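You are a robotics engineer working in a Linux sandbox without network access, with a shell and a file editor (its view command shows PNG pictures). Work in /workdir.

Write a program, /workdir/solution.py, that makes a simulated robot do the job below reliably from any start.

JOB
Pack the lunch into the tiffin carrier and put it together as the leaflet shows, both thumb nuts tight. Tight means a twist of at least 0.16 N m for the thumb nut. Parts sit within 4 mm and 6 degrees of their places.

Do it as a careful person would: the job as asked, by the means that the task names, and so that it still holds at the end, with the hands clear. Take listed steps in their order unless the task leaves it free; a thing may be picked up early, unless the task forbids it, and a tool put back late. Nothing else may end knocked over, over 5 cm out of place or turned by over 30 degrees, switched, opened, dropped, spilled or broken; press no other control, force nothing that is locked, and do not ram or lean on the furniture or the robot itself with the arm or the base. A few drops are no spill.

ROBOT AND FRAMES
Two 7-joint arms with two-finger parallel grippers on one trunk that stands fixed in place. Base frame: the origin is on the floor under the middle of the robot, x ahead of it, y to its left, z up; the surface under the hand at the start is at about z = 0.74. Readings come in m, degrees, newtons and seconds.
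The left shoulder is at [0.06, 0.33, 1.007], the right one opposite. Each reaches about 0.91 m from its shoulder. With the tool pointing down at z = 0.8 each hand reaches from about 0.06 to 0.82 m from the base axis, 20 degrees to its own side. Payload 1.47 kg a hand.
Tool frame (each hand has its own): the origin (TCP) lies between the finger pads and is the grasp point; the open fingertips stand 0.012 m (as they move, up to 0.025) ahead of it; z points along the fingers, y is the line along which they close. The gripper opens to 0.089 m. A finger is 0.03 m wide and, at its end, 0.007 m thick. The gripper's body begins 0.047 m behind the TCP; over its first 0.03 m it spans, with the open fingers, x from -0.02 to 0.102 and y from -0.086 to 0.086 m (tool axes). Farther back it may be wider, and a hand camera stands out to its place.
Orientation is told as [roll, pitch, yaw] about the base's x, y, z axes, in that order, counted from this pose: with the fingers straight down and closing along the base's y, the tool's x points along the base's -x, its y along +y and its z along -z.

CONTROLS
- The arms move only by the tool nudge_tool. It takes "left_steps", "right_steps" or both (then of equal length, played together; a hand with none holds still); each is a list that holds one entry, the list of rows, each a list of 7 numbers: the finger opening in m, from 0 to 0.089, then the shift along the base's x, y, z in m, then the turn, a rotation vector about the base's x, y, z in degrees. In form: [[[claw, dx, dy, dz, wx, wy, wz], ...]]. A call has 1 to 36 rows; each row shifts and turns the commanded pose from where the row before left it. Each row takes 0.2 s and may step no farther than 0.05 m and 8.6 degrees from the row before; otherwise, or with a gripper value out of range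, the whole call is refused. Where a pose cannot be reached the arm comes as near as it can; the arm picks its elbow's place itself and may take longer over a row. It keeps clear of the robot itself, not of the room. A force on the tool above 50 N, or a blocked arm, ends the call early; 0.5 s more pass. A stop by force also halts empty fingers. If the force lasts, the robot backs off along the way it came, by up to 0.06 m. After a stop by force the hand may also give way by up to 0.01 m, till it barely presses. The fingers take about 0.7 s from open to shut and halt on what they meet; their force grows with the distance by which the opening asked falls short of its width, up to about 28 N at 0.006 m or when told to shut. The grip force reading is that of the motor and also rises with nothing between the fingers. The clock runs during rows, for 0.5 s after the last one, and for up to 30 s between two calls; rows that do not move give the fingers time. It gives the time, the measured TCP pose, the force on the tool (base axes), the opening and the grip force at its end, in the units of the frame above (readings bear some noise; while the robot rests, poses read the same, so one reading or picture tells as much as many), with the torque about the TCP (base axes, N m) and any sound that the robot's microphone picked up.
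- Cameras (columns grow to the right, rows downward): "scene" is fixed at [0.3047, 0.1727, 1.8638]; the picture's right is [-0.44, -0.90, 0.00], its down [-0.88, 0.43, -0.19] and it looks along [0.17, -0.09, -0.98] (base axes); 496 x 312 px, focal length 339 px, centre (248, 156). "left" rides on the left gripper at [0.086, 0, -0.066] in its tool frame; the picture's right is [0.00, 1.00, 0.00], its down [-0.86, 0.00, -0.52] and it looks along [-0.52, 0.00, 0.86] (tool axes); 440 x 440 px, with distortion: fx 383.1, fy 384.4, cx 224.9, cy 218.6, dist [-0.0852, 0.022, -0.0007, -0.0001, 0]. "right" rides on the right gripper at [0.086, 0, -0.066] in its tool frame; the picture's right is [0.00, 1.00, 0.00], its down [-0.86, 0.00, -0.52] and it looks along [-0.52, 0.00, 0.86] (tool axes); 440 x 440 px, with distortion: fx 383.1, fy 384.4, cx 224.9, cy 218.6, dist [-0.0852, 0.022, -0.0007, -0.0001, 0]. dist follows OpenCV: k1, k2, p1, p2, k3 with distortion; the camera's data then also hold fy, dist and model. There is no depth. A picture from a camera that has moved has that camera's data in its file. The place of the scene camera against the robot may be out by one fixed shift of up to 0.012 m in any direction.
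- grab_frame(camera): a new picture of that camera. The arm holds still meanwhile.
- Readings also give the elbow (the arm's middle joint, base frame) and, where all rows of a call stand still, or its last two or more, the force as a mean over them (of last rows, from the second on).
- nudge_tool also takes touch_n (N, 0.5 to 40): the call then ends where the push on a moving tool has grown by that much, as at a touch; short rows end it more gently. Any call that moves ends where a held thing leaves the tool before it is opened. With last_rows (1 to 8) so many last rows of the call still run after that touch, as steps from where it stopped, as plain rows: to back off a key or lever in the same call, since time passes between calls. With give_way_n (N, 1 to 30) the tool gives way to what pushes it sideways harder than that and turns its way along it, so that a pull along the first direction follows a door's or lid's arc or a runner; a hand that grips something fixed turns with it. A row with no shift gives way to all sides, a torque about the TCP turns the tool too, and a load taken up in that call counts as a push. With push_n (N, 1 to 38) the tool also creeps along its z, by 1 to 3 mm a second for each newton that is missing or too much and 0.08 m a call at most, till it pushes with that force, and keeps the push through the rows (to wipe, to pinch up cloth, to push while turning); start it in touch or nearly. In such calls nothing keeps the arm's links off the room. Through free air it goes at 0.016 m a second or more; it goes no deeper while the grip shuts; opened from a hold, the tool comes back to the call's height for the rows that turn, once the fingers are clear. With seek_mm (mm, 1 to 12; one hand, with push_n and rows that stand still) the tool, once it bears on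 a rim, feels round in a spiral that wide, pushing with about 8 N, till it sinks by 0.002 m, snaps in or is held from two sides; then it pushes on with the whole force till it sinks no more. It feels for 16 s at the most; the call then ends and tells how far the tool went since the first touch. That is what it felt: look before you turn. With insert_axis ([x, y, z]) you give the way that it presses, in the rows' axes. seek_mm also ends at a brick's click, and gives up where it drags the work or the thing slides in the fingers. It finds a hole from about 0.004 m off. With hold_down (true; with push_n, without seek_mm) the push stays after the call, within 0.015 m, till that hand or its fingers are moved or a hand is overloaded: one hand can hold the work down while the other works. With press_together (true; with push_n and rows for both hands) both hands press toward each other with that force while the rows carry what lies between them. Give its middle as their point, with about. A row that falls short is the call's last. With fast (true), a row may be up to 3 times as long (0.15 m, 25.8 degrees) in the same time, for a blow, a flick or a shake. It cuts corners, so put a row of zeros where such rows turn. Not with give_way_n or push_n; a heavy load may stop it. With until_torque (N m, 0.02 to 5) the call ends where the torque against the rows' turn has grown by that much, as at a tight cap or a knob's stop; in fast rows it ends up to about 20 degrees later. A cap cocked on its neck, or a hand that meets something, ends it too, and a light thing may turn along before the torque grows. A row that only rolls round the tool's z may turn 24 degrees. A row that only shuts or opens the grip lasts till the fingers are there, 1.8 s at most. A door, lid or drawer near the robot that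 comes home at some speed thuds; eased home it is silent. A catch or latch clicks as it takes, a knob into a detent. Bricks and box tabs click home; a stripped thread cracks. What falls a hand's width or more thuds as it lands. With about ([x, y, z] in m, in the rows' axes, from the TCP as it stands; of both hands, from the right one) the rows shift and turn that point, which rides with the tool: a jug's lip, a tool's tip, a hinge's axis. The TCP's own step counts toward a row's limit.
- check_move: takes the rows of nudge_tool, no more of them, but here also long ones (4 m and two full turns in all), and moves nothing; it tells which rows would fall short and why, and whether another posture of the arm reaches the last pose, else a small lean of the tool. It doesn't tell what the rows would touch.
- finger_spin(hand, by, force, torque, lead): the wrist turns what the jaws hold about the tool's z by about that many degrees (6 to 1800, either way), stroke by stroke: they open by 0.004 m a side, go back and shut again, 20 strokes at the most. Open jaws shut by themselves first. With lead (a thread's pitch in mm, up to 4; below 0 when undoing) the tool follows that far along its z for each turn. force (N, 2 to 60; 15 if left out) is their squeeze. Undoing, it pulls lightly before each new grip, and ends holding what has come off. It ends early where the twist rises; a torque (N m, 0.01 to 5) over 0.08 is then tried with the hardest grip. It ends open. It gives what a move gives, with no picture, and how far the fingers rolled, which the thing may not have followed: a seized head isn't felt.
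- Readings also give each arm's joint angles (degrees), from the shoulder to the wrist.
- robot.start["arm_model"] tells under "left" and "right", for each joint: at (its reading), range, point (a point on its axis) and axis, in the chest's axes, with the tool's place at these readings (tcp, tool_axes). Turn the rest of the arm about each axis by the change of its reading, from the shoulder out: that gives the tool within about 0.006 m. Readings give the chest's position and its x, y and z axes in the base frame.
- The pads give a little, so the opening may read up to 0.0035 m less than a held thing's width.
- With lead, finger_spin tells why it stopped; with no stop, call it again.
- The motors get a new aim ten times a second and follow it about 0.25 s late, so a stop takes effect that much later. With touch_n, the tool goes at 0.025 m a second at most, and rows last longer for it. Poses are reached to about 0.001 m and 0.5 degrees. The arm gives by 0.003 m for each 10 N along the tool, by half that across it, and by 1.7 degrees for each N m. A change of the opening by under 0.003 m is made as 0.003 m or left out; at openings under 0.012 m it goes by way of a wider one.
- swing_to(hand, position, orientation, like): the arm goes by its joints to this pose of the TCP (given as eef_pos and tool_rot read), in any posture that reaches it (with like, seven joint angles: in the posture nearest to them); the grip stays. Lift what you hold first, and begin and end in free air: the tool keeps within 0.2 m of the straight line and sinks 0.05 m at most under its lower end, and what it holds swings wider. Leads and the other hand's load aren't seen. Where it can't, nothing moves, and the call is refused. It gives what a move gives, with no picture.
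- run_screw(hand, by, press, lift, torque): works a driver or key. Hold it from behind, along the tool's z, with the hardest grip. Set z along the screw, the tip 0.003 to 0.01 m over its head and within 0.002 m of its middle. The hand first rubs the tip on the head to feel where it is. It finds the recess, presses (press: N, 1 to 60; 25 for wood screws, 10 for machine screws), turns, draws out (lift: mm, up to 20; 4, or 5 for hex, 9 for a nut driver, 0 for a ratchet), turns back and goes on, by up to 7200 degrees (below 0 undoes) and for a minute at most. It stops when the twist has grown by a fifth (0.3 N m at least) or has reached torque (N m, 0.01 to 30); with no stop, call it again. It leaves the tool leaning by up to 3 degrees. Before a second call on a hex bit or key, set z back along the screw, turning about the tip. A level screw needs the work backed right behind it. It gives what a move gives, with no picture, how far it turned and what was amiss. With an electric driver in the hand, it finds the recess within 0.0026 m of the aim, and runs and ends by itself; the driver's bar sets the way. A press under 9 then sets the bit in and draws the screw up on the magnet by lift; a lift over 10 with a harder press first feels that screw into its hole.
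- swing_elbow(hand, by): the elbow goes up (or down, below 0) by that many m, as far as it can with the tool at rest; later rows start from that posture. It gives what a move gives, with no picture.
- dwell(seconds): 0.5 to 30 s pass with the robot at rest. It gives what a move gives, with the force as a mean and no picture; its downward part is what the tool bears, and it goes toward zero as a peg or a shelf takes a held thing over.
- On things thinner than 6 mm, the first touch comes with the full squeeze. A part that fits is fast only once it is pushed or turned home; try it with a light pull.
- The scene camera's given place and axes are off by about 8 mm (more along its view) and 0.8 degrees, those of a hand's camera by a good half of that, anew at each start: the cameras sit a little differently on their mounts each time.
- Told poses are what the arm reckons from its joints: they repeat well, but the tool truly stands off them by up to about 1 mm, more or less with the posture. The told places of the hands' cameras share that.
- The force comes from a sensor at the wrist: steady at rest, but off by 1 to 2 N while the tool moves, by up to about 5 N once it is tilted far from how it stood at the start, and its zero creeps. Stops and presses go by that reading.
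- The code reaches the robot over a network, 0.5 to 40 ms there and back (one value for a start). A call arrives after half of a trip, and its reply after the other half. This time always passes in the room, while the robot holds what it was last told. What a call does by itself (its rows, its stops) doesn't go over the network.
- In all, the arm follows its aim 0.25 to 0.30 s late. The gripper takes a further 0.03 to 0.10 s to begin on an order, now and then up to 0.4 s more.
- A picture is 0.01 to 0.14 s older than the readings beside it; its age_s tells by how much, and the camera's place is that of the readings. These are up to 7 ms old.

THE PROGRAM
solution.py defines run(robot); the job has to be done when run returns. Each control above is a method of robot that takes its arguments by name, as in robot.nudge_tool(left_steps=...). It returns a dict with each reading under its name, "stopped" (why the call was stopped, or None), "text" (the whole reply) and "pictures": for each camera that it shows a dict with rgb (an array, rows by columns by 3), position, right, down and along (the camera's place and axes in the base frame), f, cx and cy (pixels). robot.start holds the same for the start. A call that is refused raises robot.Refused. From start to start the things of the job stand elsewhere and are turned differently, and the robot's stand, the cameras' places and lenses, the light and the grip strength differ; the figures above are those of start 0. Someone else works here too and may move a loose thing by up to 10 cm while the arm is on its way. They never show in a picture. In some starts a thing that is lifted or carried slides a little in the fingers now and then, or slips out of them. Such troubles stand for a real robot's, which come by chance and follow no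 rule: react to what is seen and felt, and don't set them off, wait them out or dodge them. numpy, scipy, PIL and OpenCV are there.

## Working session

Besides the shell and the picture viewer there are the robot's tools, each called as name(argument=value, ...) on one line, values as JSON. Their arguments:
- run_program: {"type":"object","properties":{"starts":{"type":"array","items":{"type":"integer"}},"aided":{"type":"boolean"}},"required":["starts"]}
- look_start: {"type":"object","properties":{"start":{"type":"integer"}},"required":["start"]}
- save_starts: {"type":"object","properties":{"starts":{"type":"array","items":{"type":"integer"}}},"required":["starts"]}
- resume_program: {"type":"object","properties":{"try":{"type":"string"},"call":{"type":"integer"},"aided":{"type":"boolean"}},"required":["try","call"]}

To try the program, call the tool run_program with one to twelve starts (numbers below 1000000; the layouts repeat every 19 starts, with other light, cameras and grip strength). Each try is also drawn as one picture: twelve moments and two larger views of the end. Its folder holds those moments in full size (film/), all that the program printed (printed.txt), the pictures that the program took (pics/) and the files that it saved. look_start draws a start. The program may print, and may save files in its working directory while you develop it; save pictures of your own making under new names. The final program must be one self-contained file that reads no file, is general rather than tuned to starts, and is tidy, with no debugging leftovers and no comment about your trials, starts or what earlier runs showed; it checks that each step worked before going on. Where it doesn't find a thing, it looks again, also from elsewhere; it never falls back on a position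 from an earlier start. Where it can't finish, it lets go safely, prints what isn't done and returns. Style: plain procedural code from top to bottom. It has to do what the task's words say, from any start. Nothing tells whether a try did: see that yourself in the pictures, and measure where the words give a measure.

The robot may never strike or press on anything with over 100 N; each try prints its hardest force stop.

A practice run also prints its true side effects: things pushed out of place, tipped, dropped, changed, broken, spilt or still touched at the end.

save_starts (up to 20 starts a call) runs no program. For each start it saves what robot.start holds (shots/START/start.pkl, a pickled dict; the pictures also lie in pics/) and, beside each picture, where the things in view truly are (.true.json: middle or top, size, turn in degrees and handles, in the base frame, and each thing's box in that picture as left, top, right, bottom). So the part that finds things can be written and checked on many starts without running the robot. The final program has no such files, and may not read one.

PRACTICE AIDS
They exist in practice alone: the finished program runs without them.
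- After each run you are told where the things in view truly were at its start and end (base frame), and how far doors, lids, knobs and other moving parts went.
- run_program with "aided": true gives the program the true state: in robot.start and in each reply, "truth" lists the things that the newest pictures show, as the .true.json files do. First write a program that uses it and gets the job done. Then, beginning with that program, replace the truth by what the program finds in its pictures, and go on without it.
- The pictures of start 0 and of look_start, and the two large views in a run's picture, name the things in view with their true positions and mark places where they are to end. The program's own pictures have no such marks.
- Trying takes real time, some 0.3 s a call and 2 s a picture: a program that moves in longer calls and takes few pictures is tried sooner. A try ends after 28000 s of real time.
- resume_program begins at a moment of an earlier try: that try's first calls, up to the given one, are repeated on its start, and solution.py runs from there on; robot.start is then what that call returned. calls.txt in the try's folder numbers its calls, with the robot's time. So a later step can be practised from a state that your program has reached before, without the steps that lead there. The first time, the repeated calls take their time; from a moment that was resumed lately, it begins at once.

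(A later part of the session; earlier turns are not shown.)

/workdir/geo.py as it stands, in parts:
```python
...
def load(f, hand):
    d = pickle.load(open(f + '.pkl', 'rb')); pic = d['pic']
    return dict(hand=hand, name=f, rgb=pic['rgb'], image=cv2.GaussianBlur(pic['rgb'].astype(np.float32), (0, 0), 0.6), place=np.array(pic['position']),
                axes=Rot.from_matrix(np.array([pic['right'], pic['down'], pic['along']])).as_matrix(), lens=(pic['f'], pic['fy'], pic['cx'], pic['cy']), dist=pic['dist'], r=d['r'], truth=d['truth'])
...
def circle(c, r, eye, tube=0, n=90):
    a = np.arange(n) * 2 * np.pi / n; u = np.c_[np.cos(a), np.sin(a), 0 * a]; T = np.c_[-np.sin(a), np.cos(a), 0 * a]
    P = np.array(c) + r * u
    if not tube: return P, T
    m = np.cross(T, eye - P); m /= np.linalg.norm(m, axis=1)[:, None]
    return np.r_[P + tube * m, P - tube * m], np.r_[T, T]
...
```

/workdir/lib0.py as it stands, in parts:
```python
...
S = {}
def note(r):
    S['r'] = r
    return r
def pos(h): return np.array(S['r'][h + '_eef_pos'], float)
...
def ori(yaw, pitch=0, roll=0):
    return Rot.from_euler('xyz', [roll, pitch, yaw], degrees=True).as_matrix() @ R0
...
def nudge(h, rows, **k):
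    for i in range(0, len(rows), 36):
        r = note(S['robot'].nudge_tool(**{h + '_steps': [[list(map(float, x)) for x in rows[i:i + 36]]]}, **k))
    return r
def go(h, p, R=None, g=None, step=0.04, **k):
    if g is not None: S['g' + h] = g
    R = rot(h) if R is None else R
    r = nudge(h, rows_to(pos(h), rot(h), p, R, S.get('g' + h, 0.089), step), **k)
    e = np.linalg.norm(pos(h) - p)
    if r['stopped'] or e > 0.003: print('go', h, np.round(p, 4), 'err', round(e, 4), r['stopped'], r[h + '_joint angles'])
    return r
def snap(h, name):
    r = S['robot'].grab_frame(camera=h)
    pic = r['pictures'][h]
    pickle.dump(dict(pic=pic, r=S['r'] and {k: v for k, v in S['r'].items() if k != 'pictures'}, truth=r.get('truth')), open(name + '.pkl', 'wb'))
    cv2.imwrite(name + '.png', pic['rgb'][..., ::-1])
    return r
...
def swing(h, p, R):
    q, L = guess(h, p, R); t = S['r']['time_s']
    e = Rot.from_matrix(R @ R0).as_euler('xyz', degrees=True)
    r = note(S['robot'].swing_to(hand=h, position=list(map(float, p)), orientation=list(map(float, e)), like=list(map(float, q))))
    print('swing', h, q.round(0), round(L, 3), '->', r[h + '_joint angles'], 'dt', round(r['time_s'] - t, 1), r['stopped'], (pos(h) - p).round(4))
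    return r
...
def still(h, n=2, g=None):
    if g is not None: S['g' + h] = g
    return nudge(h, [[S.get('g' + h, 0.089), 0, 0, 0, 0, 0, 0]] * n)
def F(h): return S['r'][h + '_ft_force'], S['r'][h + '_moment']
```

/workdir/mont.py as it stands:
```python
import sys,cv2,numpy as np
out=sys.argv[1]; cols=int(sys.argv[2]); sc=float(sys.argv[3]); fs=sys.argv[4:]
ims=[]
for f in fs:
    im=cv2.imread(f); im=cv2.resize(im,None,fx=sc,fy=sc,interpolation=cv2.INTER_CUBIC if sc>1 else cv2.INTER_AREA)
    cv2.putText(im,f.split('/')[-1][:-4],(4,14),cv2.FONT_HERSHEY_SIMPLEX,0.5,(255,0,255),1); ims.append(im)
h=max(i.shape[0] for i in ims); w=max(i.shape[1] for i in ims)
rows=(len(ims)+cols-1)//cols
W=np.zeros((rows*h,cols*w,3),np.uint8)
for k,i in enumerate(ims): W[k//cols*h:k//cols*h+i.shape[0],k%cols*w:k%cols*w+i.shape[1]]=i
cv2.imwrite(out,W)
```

View /workdir/v/a.png

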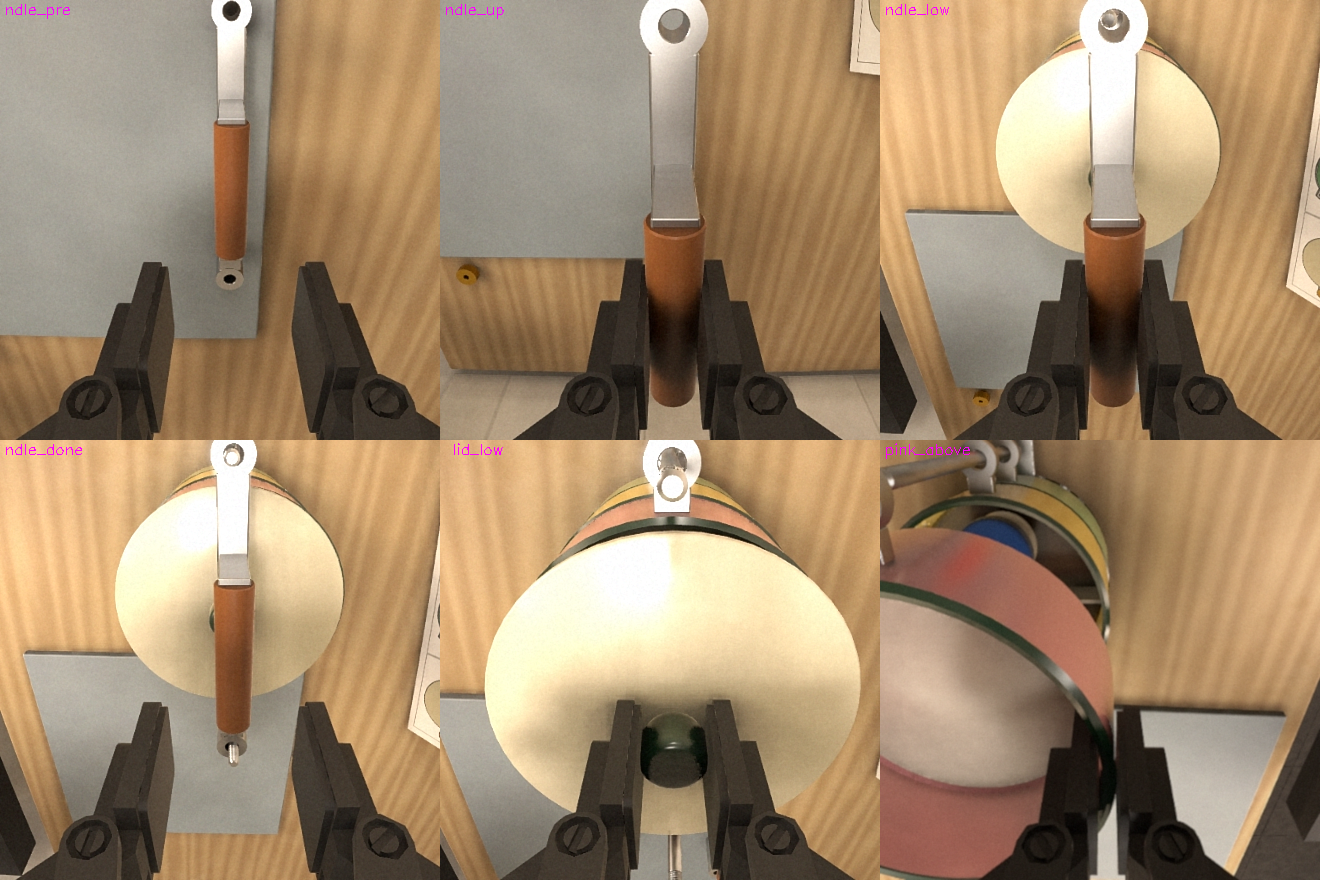

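```bash
cd /workdir && cp lib0.py solution.py && cat >> solution.py <<'EOF'
def Z(z): return np.array([0,0,z])
def ax(y): a=np.radians(y); return np.array([np.cos(a),np.sin(a),0])
def dz(h,d,step=0.04,**k):
    n=int(np.ceil(abs(d)/step)); return nudge(h,[[S['g'+h],0,0,d/n,0,0,0]]*n,**k)
def rep(h,tag):
    r=S['r']; print(tag,r['time_s'],pos(h),r[h+'_tool_rot'],'q7',r[h+'_joint angles'][6],'gap',r[h+'_finger_gap'],r[h+'_grip_force'],F(h),[(t['name'][-5:],t['centre'],t['yaw'],t['tilt']) for t in r['truth'] if t['name'] in('thumb nut','tiffin frame')],r['stopped'])
def nut(h,c,rod,yaw,tag):
    robot=S['robot']
    p=np.array([c[0],c[1],0.767])
    swing(h,[p[0],p[1],1.0],ori(180)); still(h,1,0.04); go(h,p+Z(0.06)); still(h,1); snap(h,tag+'_pre'); go(h,p); still(h,1); still(h,2,0); rep(h,'shut')
    go(h,[p[0],p[1],1.02]); still(h,1); snap(h,tag+'_up')
    swing(h,[rod[0],rod[1],1.02],ori(yaw)); go(h,[rod[0],rod[1],0.975]); still(h,1); snap(h,tag+'_above'); rep(h,'above')
    dz(h,-0.016,0.001,touch_n=2.5); rep(h,'touch'); snap(h,tag+'_touch')
    for k in range(4):
        r=note(robot.finger_spin(hand=h,by=1800,lead=1.0,torque=0.2,force=15)); rep(h,'spin'); print(r['text']); snap(h,tag+'_spin%d'%k)
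        if r['stopped']: break
    S['g'+h]=0.034; dz(h,0.06); still(h,1); snap(h,tag+'_done'); rep(h,'done')
def run(robot):
    S['robot'] = robot; note(robot.start)
    fc=np.array([0.504,0.111,0]); u=ax(92)
    nut('right',(0.324,-0.336),fc-u*0.077,272,'n1')
EOF
```

```text
(no output)
```

resume_program(try="009_start7", call=271, aided=true)

```text
start 7: the program ran to its end; ended at 386 s after 22 calls; force stops 0; side effects: none; picture: runs/010_start7/film.png
truly, at the start (base frame, m): tiffin frame middle [0.504, 0.11, 0.838], turned -88.0 degrees; green tier middle [0.351, 0.474, 0.776], turned 180.0 degrees; yellow tier middle [0.355, 0.298, 0.776], turned 166.0 degrees; pink tier middle [0.531, 0.395, 0.776], turned 90.0 degrees; sticky rice parcel middle [0.391, 0.026, 0.754], turned 115.0 degrees; dressing pot middle [0.497, -0.037, 0.765], turned 150.0 degrees; sticky rice parcel middle [0.617, -0.087, 0.754], turned 176.0 degrees; peanut pot middle [0.618, -0.217, 0.755], turned -71.0 degrees; noodle salad helping middle [0.42, -0.065, 0.765], turned 90.0 degrees; tiffin lid middle [0.46, -0.23, 0.764], turned 90.0 degrees; carrying handle middle [0.565, -0.13, 0.788], turned 90.0 degrees; thumb nut middle [0.634, 0.225, 0.747], turned 141.0 degrees; thumb nut middle [0.324, -0.336, 0.747], turned 106.0 degrees; lunch board middle [0.44, -0.16, 0.745], turned -90.0 degrees; tier board middle [0.431, 0.396, 0.745], turned -90.0 degrees; tiffin leaflet middle [0.792, 0.117, 0.873], turned -82.0 degrees
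truly, at the end (base frame, m): tiffin frame middle [0.504, 0.111, 0.838], turned -88.0 degrees; green tier middle [0.504, 0.112, 0.771], turned 92.0 degrees; yellow tier middle [0.505, 0.112, 0.819], turned 93.0 degrees; pink tier middle [0.504, 0.111, 0.867], turned 92.0 degrees; tiffin lid middle [0.503, 0.111, 0.901], turned 92.0 degrees; carrying handle middle [0.504, 0.111, 0.921], turned 92.0 degrees; thumb nut middle [0.535, 0.067, 0.904], turned -57.0 degrees; tier board middle [0.431, 0.396, 0.745], turned -90.0 degrees; lunch board middle [0.441, -0.165, 0.745], turned -89.0 degrees; tiffin leaflet middle [0.792, 0.117, 0.873], turned -82.0 degrees
swing right [ -1. -43.   0. 148.   0.  76.  -1.] 0.305 -> [-1.2, -43.6, 0.0, 147.8, -0.2, 75.6, -1.0] dt 1.4 None [-0.0002  0.0001  0.0001]
go right [ 0.324 -0.336  0.767] err 0.0058 None [-0.8, -13.0, -0.5, 170.1, 0.5, 22.6, -1.6]
shut 354.2 [ 0.3277 -0.3365  0.7732] [0.1, 0.6, 180.0] q7 -1.2 gap 0.0232 22.9 ([0.1, -0.3, 14.7], [0.04, 0.16, 0.0]) [('b nut', [0.324, -0.337, 0.747], 105.0, 0)] None
go right [ 0.324 -0.336  1.02 ] err 0.0075 None [-1.0, -44.3, -0.1, 145.9, -0.1, 78.2, -1.1]
swing right [ 39.  20.   0.  83.   0.  78. -53.] 0.564 -> [37.7, 20.3, 2.0, 82.0, -0.6, 78.0, -52.7] dt 2.1 None [ 0.0002  0.0009 -0.0003]
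above 361.1 [0.5064 0.033  0.975 ] [-0.2, -0.1, -87.9] q7 -52.5 gap 0.0232 23.0 ([0.4, -0.4, -0.2], [0.07, 0.07, 0.0]) [('b nut', [0.507, 0.028, 0.949], -162.0, 1)] None
touch 363.5 [0.507  0.0333 0.9697] [-0.2, -0.1, -87.9] q7 -52.5 gap 0.0232 22.8 ([0.6, -0.6, 0.3], [0.12, 0.1, 0.0]) [('frame', [0.504, 0.111, 0.838], -88.0, 0), ('b nut', [0.507, 0.029, 0.944], -162.0, 1)] stopped in row 9 (right hand): the force on the tool changed by as much as was asked; the commanded pose now lies on the row's line, as far along as the tool got
spin 383.9 [0.5069 0.0339 0.9666] [-0.1, 0.0, -128.0] q7 -12.2 gap 0.0 19.0 ([0.4, -0.6, 0.0], [0.1, 0.07, -0.01]) [('frame', [0.504, 0.111, 0.838], -88.0, 0), ('b nut', [0.535, 0.067, 0.904], -57.0, 173)] the grip shut on nothing
time_s: 383.9
left_eef_pos: [0.4001, 0.4201, 1.0203]
left_tool_rot: [0.1, 0.2, 179.9]
left_ft_force: [0.1, 0.2, 0.5]
left_mean force: [0.2, -0.11, 0.65]
left_moment: [-0.04, 0.02, 0.0]
left_finger_gap: 0.0181
left_grip_force: 0.1
left_joint angles: [-15.1, -24.8, 0.1, 132.1, 0.2, 72.5, -15.1]
left_elbow: [-0.012, 0.3098, 1.2949]
right_eef_pos: [0.5069, 0.0339, 0.9666]
right_tool_rot: [-0.1, 0.0, -128.0]
right_ft_force: [0.4, -0.6, 0.0]
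right_mean force: [0.38, -0.46, -0.04]
right_moment: [0.1, 0.07, -0.01]
right_finger_gap: 0.0
right_grip_force: 19.0
right_joint angles: [36.8, 20.7, 2.9, 90.0, -1.0, 69.3, -12.2]
right_elbow: [0.181, -0.2359, 1.262]
chest position: [0.0001, -0.0, 1.0071]
chest axes: [[1.0, 0.0, 0.0], [0.0, 1.0, 0.0], [0.0, 0.0, 1.0]]
fingers rolled: 220.0
strokes: 2
stopped: the grip shut on nothing
done 385.8 [0.5064 0.0341 1.0266] [-0.1, 0.0, -128.0] q7 -12.1 gap 0.034 0.2 ([0.5, -0.3, 0.4], [0.05, 0.08, -0.01]) [('frame', [0.504, 0.111, 0.838], -88.0, 0), ('b nut', [0.535, 0.067, 0.904], -57.0, 173)] None
```

```bash
cd /workdir && R=runs/010_start7; python mont.py v/a.png 3 1 $R/n1_pre.png $R/n1_up.png $R/n1_above.png $R/n1_touch.png $R/n1_spin0.png $R/n1_done.png
```

```text
(no output)
```

View /workdir/v/a.png

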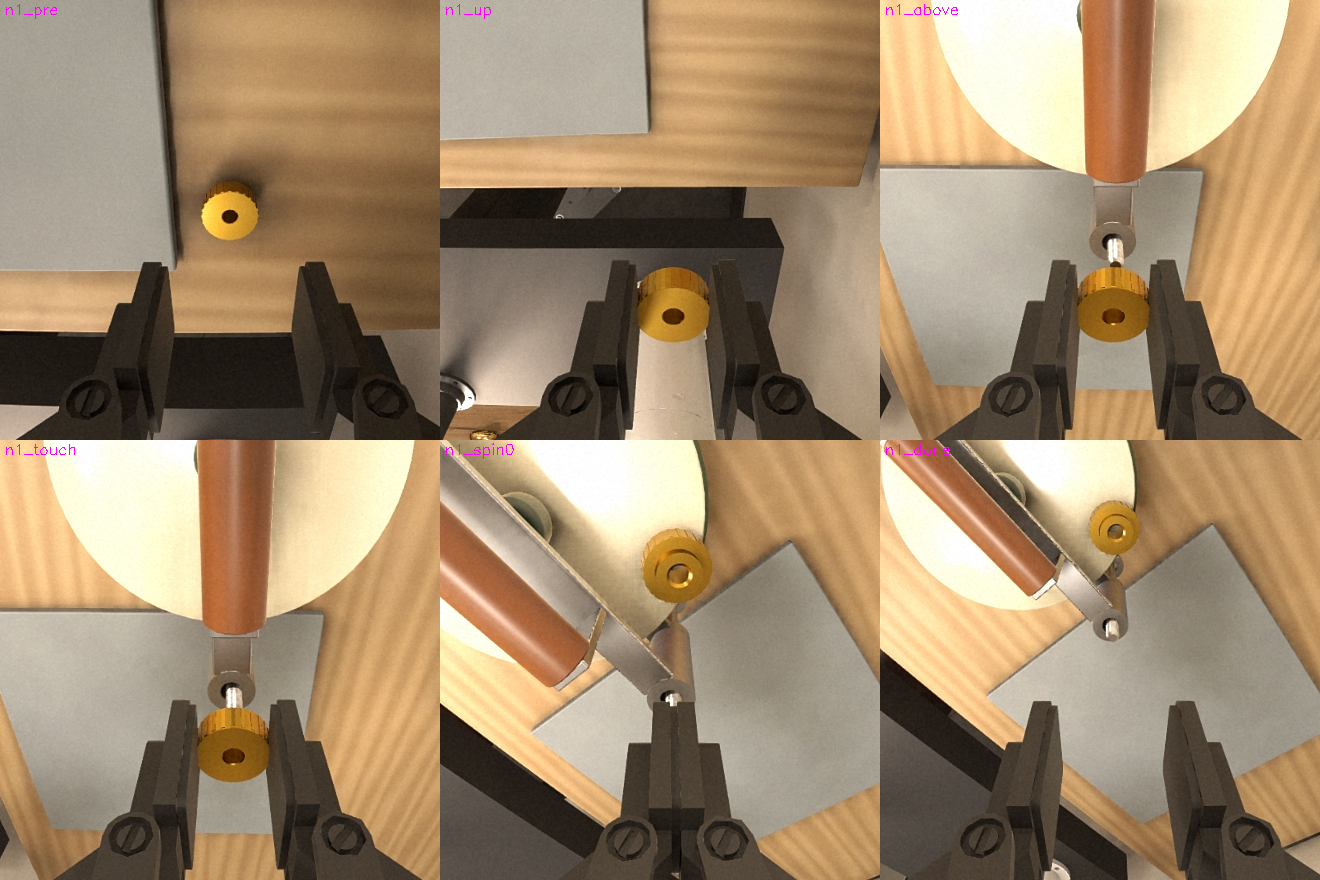

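```bash
cd /workdir && python - <<'EOF'
s=open('solution.py').read()
s=s.replace("swing(h,[p[0],p[1],1.0],ori(180)); still(h,1,0.04)","swing(h,[p[0],p[1],1.0],ori(90)); still(h,1,0.036)")
s=s.replace("p=np.array([c[0],c[1],0.767])","p=np.array([c[0],c[1],0.769])")
s=s.replace("go(h,p); still(h,1); still(h,2,0)","go(h,p+Z(0.02)); still(h,1); go(h,p); still(h,1); still(h,2,0)")
s=s.replace("if r['stopped']: break","if r['stopped']: break\n        print([t for t in r['truth'] if 'nut' in t['name']])")
open('solution.py','w').write(s)
EOF
```

```text
(no output)
```

resume_program(try="009_start7", call=271, aided=true)

```text
start 7: the program ran to its end; ended at 535 s after 28 calls; force stops 0; side effects: none; picture: runs/011_start7/film.png
truly, at the start (base frame, m): tiffin frame middle [0.504, 0.11, 0.838], turned -88.0 degrees; green tier middle [0.351, 0.474, 0.776], turned 180.0 degrees; yellow tier middle [0.355, 0.298, 0.776], turned 166.0 degrees; pink tier middle [0.531, 0.395, 0.776], turned 90.0 degrees; sticky rice parcel middle [0.391, 0.026, 0.754], turned 115.0 degrees; dressing pot middle [0.497, -0.037, 0.765], turned 150.0 degrees; sticky rice parcel middle [0.617, -0.087, 0.754], turned 176.0 degrees; peanut pot middle [0.618, -0.217, 0.755], turned -71.0 degrees; noodle salad helping middle [0.42, -0.065, 0.765], turned 90.0 degrees; tiffin lid middle [0.46, -0.23, 0.764], turned 90.0 degrees; carrying handle middle [0.565, -0.13, 0.788], turned 90.0 degrees; thumb nut middle [0.634, 0.225, 0.747], turned 141.0 degrees; thumb nut middle [0.324, -0.336, 0.747], turned 106.0 degrees; lunch board middle [0.44, -0.16, 0.745], turned -90.0 degrees; tier board middle [0.431, 0.396, 0.745], turned -90.0 degrees; tiffin leaflet middle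 [0.792, 0.117, 0.873], turned -82.0 degrees
truly, at the end (base frame, m): tiffin frame middle [0.504, 0.108, 0.838], turned -86.0 degrees; green tier middle [0.504, 0.109, 0.771], turned 93.0 degrees; yellow tier middle [0.504, 0.109, 0.819], turned 94.0 degrees; pink tier middle [0.504, 0.108, 0.868], turned 93.0 degrees; tiffin lid middle [0.503, 0.107, 0.902], turned 93.0 degrees; carrying handle middle [0.504, 0.107, 0.922], turned 94.0 degrees; thumb nut middle [0.634, 0.225, 0.747], turned 141.0 degrees; thumb nut middle [0.509, 0.031, 0.93], turned 11.0 degrees; tier board middle [0.431, 0.396, 0.745], turned -90.0 degrees; lunch board middle [0.44, -0.16, 0.745], turned -90.0 degrees; tiffin leaflet middle [0.792, 0.117, 0.873], turned -82.0 degrees
None
time_s: 500.2
left_eef_pos: [0.4001, 0.4201, 1.0203]
left_tool_rot: [0.1, 0.2, 179.9]
left_ft_force: [0.0, -0.3, 0.5]
left_mean force: [0.05, -0.23, 0.35]
left_moment: [0.04, 0.01, -0.01]
left_finger_gap: 0.0181
left_grip_force: 0.1
left_joint angles: [-15.1, -24.8, 0.1, 132.1, 0.2, 72.5, -15.1]
left_elbow: [-0.0121, 0.31, 1.295]
right_eef_pos: [0.5079, 0.0319, 0.9539]
right_tool_rot: [0.8, -0.7, 61.0]
right_ft_force: [0.3, -0.5, 0.2]
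right_mean force: [0.36, -0.58, 0.05]
right_moment: [0.08, 0.07, -0.03]
right_finger_gap: 0.0356
right_grip_force: 0.0
right_joint angles: [42.8, 20.8, -5.1, 92.1, 3.1, 66.8, 155.8]
right_elbow: [0.1751, -0.229, 1.2621]
chest position: [0.0001, -0.0, 1.0071]
chest axes: [[1.0, 0.0, 0.0], [0.0, 1.0, 0.0], [0.0, 0.0, 1.0]]
fingers rolled: 1070.0
strokes: 7
[{'name': 'thumb nut', 'centre': [0.634, 0.225, 0.747], 'size': [0.024, 0.024, 0.014], 'yaw': 141.0, 'tilt': 0, 'foot_top_z': [0.74, 0.754]}, {'name': 'thumb nut', 'centre': [0.508, 0.032, 0.93], 'size': [0.024, 0.024, 0.014], 'yaw': -103.0, 'tilt': 0, 'foot_top_z': [0.923, 0.937]}]
spin 533.6 [0.5087 0.0309 0.9541] [-0.9, 0.2, -125.7] q7 -11.4 gap 0.0356 0.0 ([0.3, -0.6, 0.2], [0.09, 0.05, -0.03]) [('frame', [0.504, 0.108, 0.838], -86.0, 0), ('b nut', [0.634, 0.225, 0.747], 141.0, 0), ('b nut', [0.509, 0.031, 0.93], 11.0, 0)] the twist at the wrist rose to the torque asked for
time_s: 533.6
left_eef_pos: [0.4001, 0.4201, 1.0203]
left_tool_rot: [0.1, 0.2, 179.9]
left_ft_force: [-0.1, -0.2, 0.4]
left_mean force: [-0.01, -0.15, 0.44]
left_moment: [0.02, -0.02, -0.01]
left_finger_gap: 0.0181
left_grip_force: 0.0
left_joint angles: [-15.0, -24.8, 0.1, 132.1, 0.2, 72.5, -15.1]
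left_elbow: [-0.0121, 0.31, 1.295]
right_eef_pos: [0.5087, 0.0309, 0.9541]
right_tool_rot: [-0.9, 0.2, -125.7]
right_ft_force: [0.3, -0.6, 0.2]
right_mean force: [0.35, -0.47, 0.09]
right_moment: [0.09, 0.05, -0.03]
right_finger_gap: 0.0356
right_grip_force: 0.0
right_joint angles: [23.3, 22.0, 18.3, 91.6, -6.4, 67.6, -11.4]
right_elbow: [0.197, -0.2531, 1.26]
chest position: [0.0001, -0.0, 1.0071]
chest axes: [[1.0, 0.0, 0.0], [0.0, 1.0, 0.0], [0.0, 0.0, 1.0]]
fingers rolled: 232.0
strokes: 4
stopped: the twist at the wrist rose to the torque asked for
done 535.4 [0.5088 0.0313 1.014 ] [-0.8, 0.2, -125.7] q7 -11.8 gap 0.0356 0.1 ([0.1, -0.5, 0.4], [0.07, 0.02, -0.02]) [('frame', [0.504, 0.108, 0.838], -86.0, 0), ('b nut', [0.634, 0.225, 0.747], 141.0, 0), ('b nut', [0.509, 0.031, 0.93], 11.0, 0)] None
```

```bash
cd /workdir && R=runs/011_start7; grep -v -E "^(left_|chest|right_(elbow|grip|finger|ft|mean))" $R/printed.txt | cut -c1-330; python mont.py v/a.png 3 1 $R/n1_up.png $R/n1_above.png $R/n1_touch.png $R/n1_spin0.png $R/n1_spin3.png $R/n1_done.png
```

```text
swing right [ -1. -43.   0. 148.   0.  76.  89.] 0.305 -> [-2.5, -43.6, 0.8, 147.8, 0.6, 75.5, 87.9] dt 2.6 None [ 0.0001 -0.0004 -0.0001]
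shut 357.4 [ 0.3238 -0.3356  0.7689] [-0.2, -0.1, 90.1] q7 87.4 gap 0.0232 22.7 ([0.3, -0.3, 0.8], [0.07, 0.05, 0.01]) [('frame', [0.504, 0.111, 0.838], -88.0, 0), ('b nut', [0.634, 0.225, 0.747], 141.0, 0), ('b nut', [0.324, -0.336, 0.747], 106.0, 0)] None
swing right [ 39.  20.   0.  83.   0.  78. -53.] 0.564 -> [36.4, 19.9, 3.6, 82.6, -1.3, 77.5, -52.1] dt 3.6 None [-0.0003  0.0003 -0.0004]
above 365.6 [0.5062 0.0337 0.9753] [0.0, -0.1, -88.0] q7 -51.9 gap 0.0232 22.6 ([0.5, -0.4, 0.1], [0.07, 0.09, 0.0]) [('frame', [0.504, 0.111, 0.838], -88.0, 0), ('b nut', [0.634, 0.225, 0.747], 141.0, 0), ('b nut', [0.506, 0.034, 0.953], -72.0, 0)] None
touch 369.5 [0.5073 0.0336 0.9597] [0.0, -0.1, -88.0] q7 -51.9 gap 0.0232 23.3 ([0.2, -0.3, 0.0], [0.05, 0.05, -0.01]) [('frame', [0.504, 0.111, 0.838], -88.0, 0), ('b nut', [0.634, 0.225, 0.747], 141.0, 0), ('b nut', [0.507, 0.034, 0.938], -72.0, 0)] None
spin 431.3 [0.5071 0.0337 0.9574] [0.3, 0.2, 51.3] q7 165.2 gap 0.0356 0.0 ([0.3, -0.3, -0.1], [0.06, 0.06, -0.01]) [('frame', [0.504, 0.11, 0.838], -87.0, 0), ('b nut', [0.634, 0.225, 0.747], 141.0, 0), ('b nut', [0.508, 0.033, 0.933], -113.0, 0)] None
time_s: 431.3
right_eef_pos: [0.5071, 0.0337, 0.9574]
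right_tool_rot: [0.3, 0.2, 51.3]
right_moment: [0.06, 0.06, -0.01]
right_joint angles: [46.8, 21.5, -9.4, 90.8, 4.0, 68.3, 165.2]
fingers rolled: 1120.0
strokes: 7
[{'name': 'thumb nut', 'centre': [0.634, 0.225, 0.747], 'size': [0.024, 0.024, 0.014], 'yaw': 141.0, 'tilt': 0, 'foot_top_z': [0.74, 0.754]}, {'name': 'thumb nut', 'centre': [0.508, 0.033, 0.933], 'size': [0.024, 0.024, 0.014], 'yaw': -113.0, 'tilt': 0, 'foot_top_z': [0.926, 0.94]}]
spin 500.2 [0.5079 0.0319 0.9539] [0.8, -0.7, 61.0] q7 155.8 gap 0.0356 0.0 ([0.3, -0.5, 0.2], [0.08, 0.07, -0.03]) [('frame', [0.504, 0.109, 0.838], -87.0, 0), ('b nut', [0.634, 0.225, 0.747], 141.0, 0), ('b nut', [0.508, 0.032, 0.93], -103.0, 0)] None
time_s: 500.2
right_eef_pos: [0.5079, 0.0319, 0.9539]
right_tool_rot: [0.8, -0.7, 61.0]
right_moment: [0.08, 0.07, -0.03]
right_joint angles: [42.8, 20.8, -5.1, 92.1, 3.1, 66.8, 155.8]
fingers rolled: 1070.0
strokes: 7
[{'name': 'thumb nut', 'centre': [0.634, 0.225, 0.747], 'size': [0.024, 0.024, 0.014], 'yaw': 141.0, 'tilt': 0, 'foot_top_z': [0.74, 0.754]}, {'name': 'thumb nut', 'centre': [0.508, 0.032, 0.93], 'size': [0.024, 0.024, 0.014], 'yaw': -103.0, 'tilt': 0, 'foot_top_z': [0.923, 0.937]}]
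spin 533.6 [0.5087 0.0309 0.9541] [-0.9, 0.2, -125.7] q7 -11.4 gap 0.0356 0.0 ([0.3, -0.6, 0.2], [0.09, 0.05, -0.03]) [('frame', [0.504, 0.108, 0.838], -86.0, 0), ('b nut', [0.634, 0.225, 0.747], 141.0, 0), ('b nut', [0.509, 0.031, 0.93], 11.0, 0)] the twist at the wrist rose to the torque asked for
time_s: 533.6
right_eef_pos: [0.5087, 0.0309, 0.9541]
right_tool_rot: [-0.9, 0.2, -125.7]
right_moment: [0.09, 0.05, -0.03]
right_joint angles: [23.3, 22.0, 18.3, 91.6, -6.4, 67.6, -11.4]
fingers rolled: 232.0
strokes: 4
stopped: the twist at the wrist rose to the torque asked for
done 535.4 [0.5088 0.0313 1.014 ] [-0.8, 0.2, -125.7] q7 -11.8 gap 0.0356 0.1 ([0.1, -0.5, 0.4], [0.07, 0.02, -0.02]) [('frame', [0.504, 0.108, 0.838], -86.0, 0), ('b nut', [0.634, 0.225, 0.747], 141.0, 0), ('b nut', [0.509, 0.031, 0.93], 11.0, 0)] None[ WARN:0@0.023] global loadsave.cpp:275 findDecoder imread_('runs/011_start7/n1_spin3.png'): can't open/read file: check file path/integrity
Traceback (most recent call last):
  File "/workdir/mont.py", line 5, in <module>
    im=cv2.imread(f); im=cv2.resize(im,None,fx=sc,fy=sc,interpolation=cv2.INTER_CUBIC if sc>1 else cv2.INTER_AREA)
                         ~~~~~~~~~~^^^^^^^^^^^^^^^^^^^^^^^^^^^^^^^^^^^^^^^^^^^^^^^^^^^^^^^^^^^^^^^^^^^^^^^^^^^^^^^
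cv2.error: OpenCV(4.12.0) /io/opencv/modules/imgproc/src/resize.cpp:4208: error: (-215:Assertion failed) !ssize.empty() in function 'resize'
```

View /workdir/v/a.png

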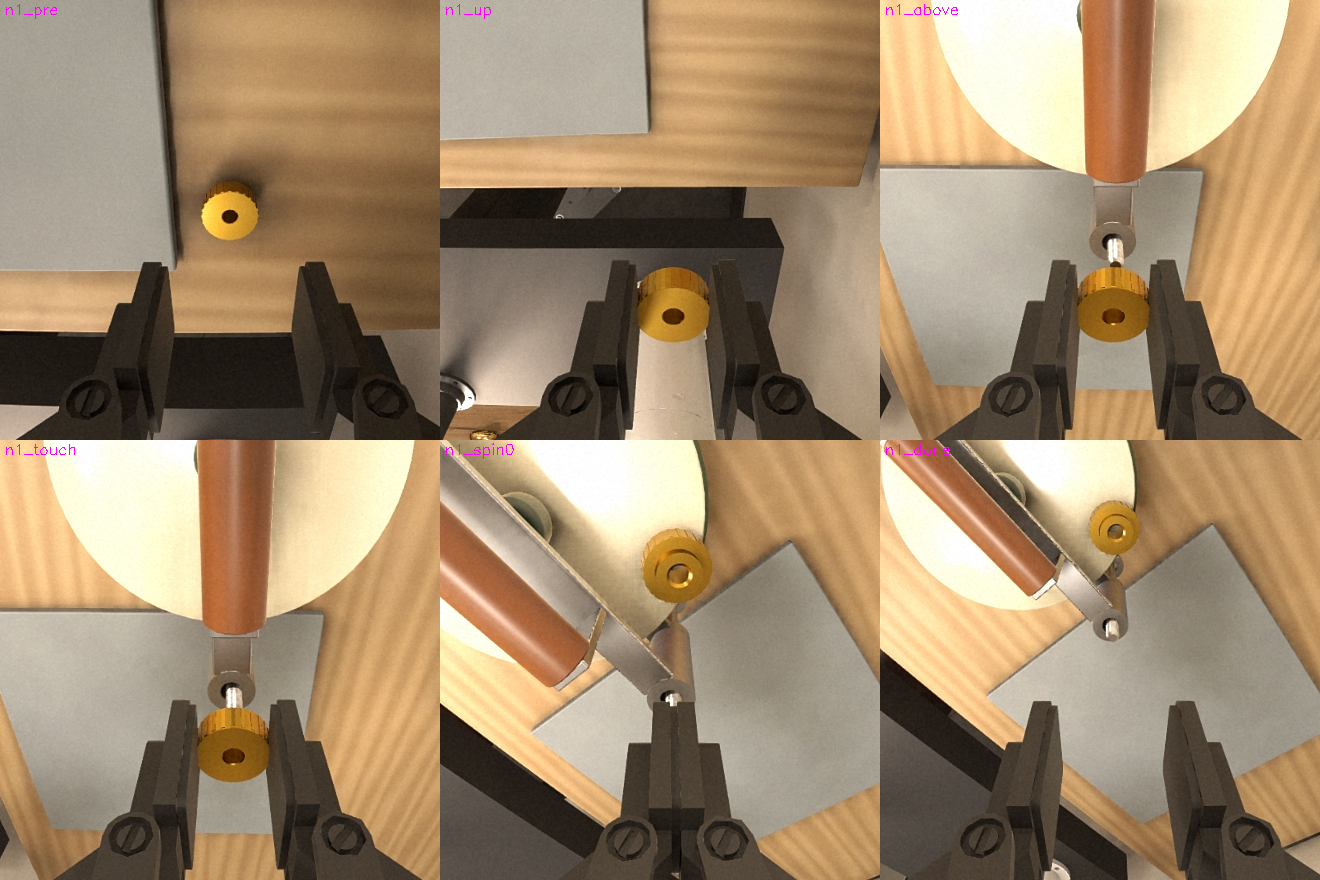

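```bash
cd /workdir && R=runs/011_start7; python mont.py v/a.png 3 1 $R/n1_up.png $R/n1_above.png $R/n1_touch.png $R/n1_spin0.png $R/n1_spin2.png $R/n1_done.png; cat $R/calls.txt | tail -30; python - <<'EOF'
import json,glob
for s in range(19):
    seen={}
    for f in glob.glob(f'shots/{s}/pics/*.true.json'):
        for t in json.load(open(f))['things']:
            seen[(t['name'],tuple(t['centre']))]=t
    print(s,[(t['centre'],t['tilt']) for (n,c),t in seen.items() if 'nut' in n and 'pea' not in n])
EOF
```

```text
270 345.6 s grab_frame
271 346.4 s nudge_tool
272 349.0 s swing_to
273 350.4 s nudge_tool
274 352.0 s nudge_tool
275 352.8 s nudge_tool
276 352.8 s grab_frame
277 353.8 s nudge_tool
278 354.6 s nudge_tool
279 355.4 s nudge_tool
280 356.2 s nudge_tool
281 357.4 s nudge_tool
282 359.4 s nudge_tool
283 360.2 s nudge_tool
284 360.3 s grab_frame
285 363.8 s swing_to
286 364.8 s nudge_tool
287 365.6 s nudge_tool
288 365.6 s grab_frame
289 369.5 s nudge_tool
290 369.5 s grab_frame
291 431.3 s finger_spin
292 431.3 s grab_frame
293 500.2 s finger_spin
294 500.2 s grab_frame
295 533.6 s finger_spin
296 533.6 s grab_frame
297 534.6 s nudge_tool
298 535.4 s nudge_tool
299 535.5 s grab_frame
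0 [([0.748, -0.041, 0.747], 0), ([0.584, -0.137, 0.757], 0)]
1 [([0.641, -0.126, 0.747], 0), ([0.767, -0.207, 0.747], 0)]
2 [([0.55, -0.095, 0.747], 0), ([0.467, -0.43, 0.747], 0)]
3 [([0.261, -0.22, 0.747], 0), ([0.336, -0.192, 0.757], 0)]
4 [([0.83, 0.029, 0.747], 0), ([0.478, 0.045, 0.747], 0)]
5 [([0.771, -0.142, 0.747], 0), ([0.747, -0.029, 0.747], 0)]
6 [([0.458, -0.148, 0.747], 0), ([0.477, -0.349, 0.752], 90)]
7 [([0.634, 0.225, 0.747], 0), ([0.324, -0.336, 0.747], 0)]
8 [([0.349, 0.197, 0.747], 0), ([0.357, -0.286, 0.747], 0)]
9 [([0.502, -0.257, 0.757], 0), ([0.464, -0.456, 0.747], 0)]
10 [([0.371, -0.012, 0.747], 0), ([0.439, 0.044, 0.747], 0)]
11 [([0.793, -0.192, 0.747], 0), ([0.416, -0.216, 0.747], 0)]
12 [([0.728, 0.235, 0.747], 0), ([0.727, 0.076, 0.747], 0)]
13 [([0.603, -0.442, 0.747], 0), ([0.759, 0.12, 0.747], 0)]
14 [([0.717, -0.185, 0.747], 0), ([0.434, -0.049, 0.747], 0)]
15 [([0.544, 0.272, 0.757], 0), ([0.441, 0.014, 0.747], 0)]
16 [([0.421, -0.22, 0.747], 0), ([0.668, -0.141, 0.757], 0)]
17 [([0.402, -0.111, 0.747], 0), ([0.475, 0.166, 0.747], 0)]
18 [([0.418, -0.019, 0.747], 0), ([0.793, 0.25, 0.747], 0)]
```

View /workdir/v/a.png

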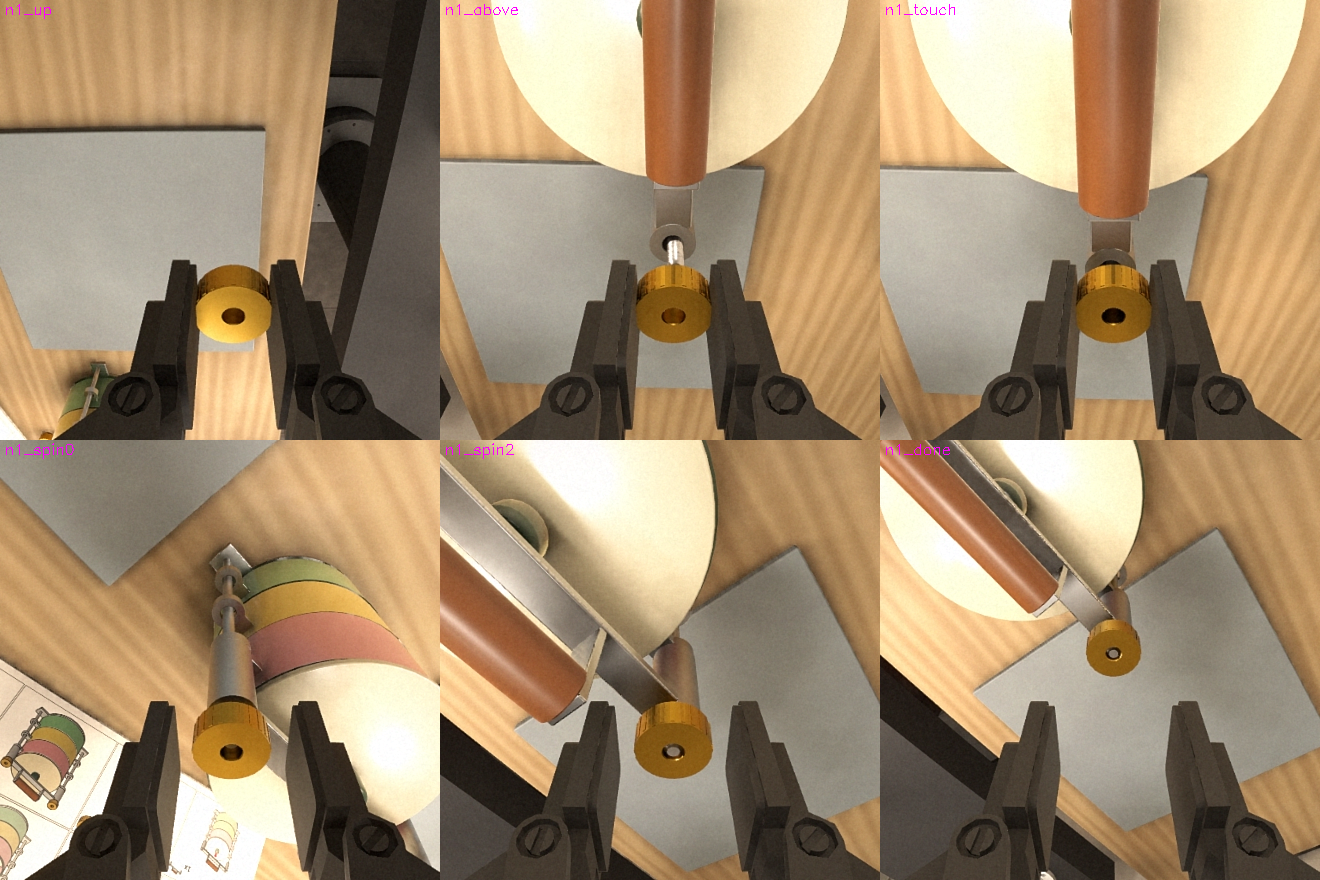

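```bash
cd /workdir
cat > lay.py <<'EOF'
import json,glob,numpy as np,cv2
def things(s):
    seen={}
    for f in glob.glob(f'shots/{s}/pics/*.true.json'):
        for t in json.load(open(f))['things']: seen[(t['name'],tuple(t['centre']))]=t
    return list(seen.values())
if __name__=='__main__':
    col={'tiffin frame':(90,90,90),'green tier':(60,200,60),'yellow tier':(0,210,230),'pink tier':(180,140,255),'sticky rice parcel':(0,110,0),'dressing pot':(0,0,255),'peanut pot':(255,0,0),'noodle salad helping':(60,150,200),'tiffin lid':(150,200,200),'carrying handle':(20,60,130),'thumb nut':(0,0,0),'lunch board':(200,200,200),'tier board':(200,200,200),'tiffin leaflet':(255,200,120)}
    ims=[]
    for s in range(19):
        k=290; im=np.full((250,380,3),255,np.uint8); px=lambda p:(int((0.72-p[1])*k),int((1.02-p[0])*k))
        for sh in ((0.06,0.33),(0.06,-0.33)): cv2.circle(im,px(sh),int(0.66*k),(220,200,255),1)
        T=sorted(things(s),key=lambda t:-t['size'][0]*t['size'][1])
        for t in T:
            c=np.array(t['centre'][:2]); a=np.radians(t['yaw']); u=np.array([np.cos(a),np.sin(a)]); v=np.array([-u[1],u[0]]); w,h=t['size'][0]/2,t['size'][1]/2
            C=col.get(t['name'],(255,0,255))
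            if any(n in t['name'] for n in('frame',' tier','lid','pot','nut')):
                cv2.circle(im,px(c),int(h*k),C,-1); cv2.line(im,px(c-u*w),px(c+u*w),C,3)
            else: cv2.fillPoly(im,[np.array([px(c+i*u*w+j*v*h) for i,j in((1,1),(1,-1),(-1,-1),(-1,1))])],C)
            if t['tilt']>2: cv2.putText(im,str(int(t['tilt'])),px(c),0,0.4,(255,0,255),1)
        cv2.putText(im,str(s),(4,16),0,0.6,(0,0,0),2); cv2.rectangle(im,(0,0),(379,249),0); ims.append(im)
        f=[t for t in T if 'frame' in t['name']][0]['centre']
        print(s,f[:2],'dL %.2f dR %.2f'%(np.hypot(f[0]-.06,f[1]-.33),np.hypot(f[0]-.06,f[1]+.33)),[(t['centre'][:2],t['yaw']) for t in T if 'board' in t['name'] or 'leaf' in t['name']])
    ims.append(ims[0]*0)
    cv2.imwrite('v/lay.png',np.vstack([np.hstack(ims[i:i+4]) for i in range(0,20,4)]))
EOF
python lay.py
```

```text
0 [0.596, 0.069] dL 0.60 dR 0.67 [([0.532, 0.354], -86.0), ([0.538, -0.231], -93.0)]
1 [0.634, -0.022] dL 0.67 dR 0.65 [([0.607, 0.25], -88.0), ([0.579, -0.331], -94.0)]
2 [0.525, 0.02] dL 0.56 dR 0.58 [([0.483, 0.303], -93.0), ([0.49, -0.26], -90.0), ([0.787, -0.016], -92.0)]
3 [0.416, 0.119] dL 0.41 dR 0.57 [([0.44, 0.416], -89.0), ([0.44, -0.16], -90.0)]
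4 [0.642, 0.112] dL 0.62 dR 0.73 [([0.632, 0.412], -86.0), ([0.64, -0.16], -90.0)]
5 [0.573, 0.078] dL 0.57 dR 0.66 [([0.617, 0.368], -95.0), ([0.566, -0.205], -89.0)]
6 [0.673, 0.101] dL 0.65 dR 0.75 [([0.636, 0.383], -91.0), ([0.64, -0.21], -90.0)]
7 [0.504, 0.11] dL 0.50 dR 0.63 [([0.431, 0.396], -90.0), ([0.44, -0.16], -90.0), ([0.792, 0.117], -82.0)]
8 [0.545, 0.155] dL 0.52 dR 0.69 [([0.513, 0.439], -81.0), ([0.49, -0.11], -90.0), ([0.827, 0.162], -88.0)]
9 [0.647, 0.009] dL 0.67 dR 0.68 [([0.59, -0.26], -90.0)]
10 [0.546, 0.118] dL 0.53 dR 0.66 [([0.544, 0.412], -92.0), ([0.54, -0.16], -90.0)]
11 [0.662, 0.07] dL 0.66 dR 0.72 [([0.59, -0.26], -90.0)]
12 [0.625, 0.17] dL 0.59 dR 0.75 [([0.582, 0.448], -91.0), ([0.59, -0.11], -90.0)]
13 [0.639, 0.05] dL 0.64 dR 0.69 [([0.647, 0.308], -90.0), ([0.64, -0.26], -90.0)]
14 [0.563, 0.007] dL 0.60 dR 0.61 [([0.55, 0.3], -90.0), ([0.525, -0.261], -93.0), ([0.867, 0.013], -94.0)]
15 [0.502, 0.142] dL 0.48 dR 0.65 [([0.45, 0.4], -90.0), ([0.44, -0.16], -90.0)]
16 [0.618, 0.042] dL 0.63 dR 0.67 [([0.623, 0.337], -93.0), ([0.599, -0.258], -91.0)]
17 [0.607, 0.14] dL 0.58 dR 0.72 [([0.599, 0.446], -88.0), ([0.593, -0.135], -87.0)]
18 [0.633, 0.171] dL 0.59 dR 0.76 [([0.588, 0.464], -87.0), ([0.59, -0.11], -90.0)]
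```

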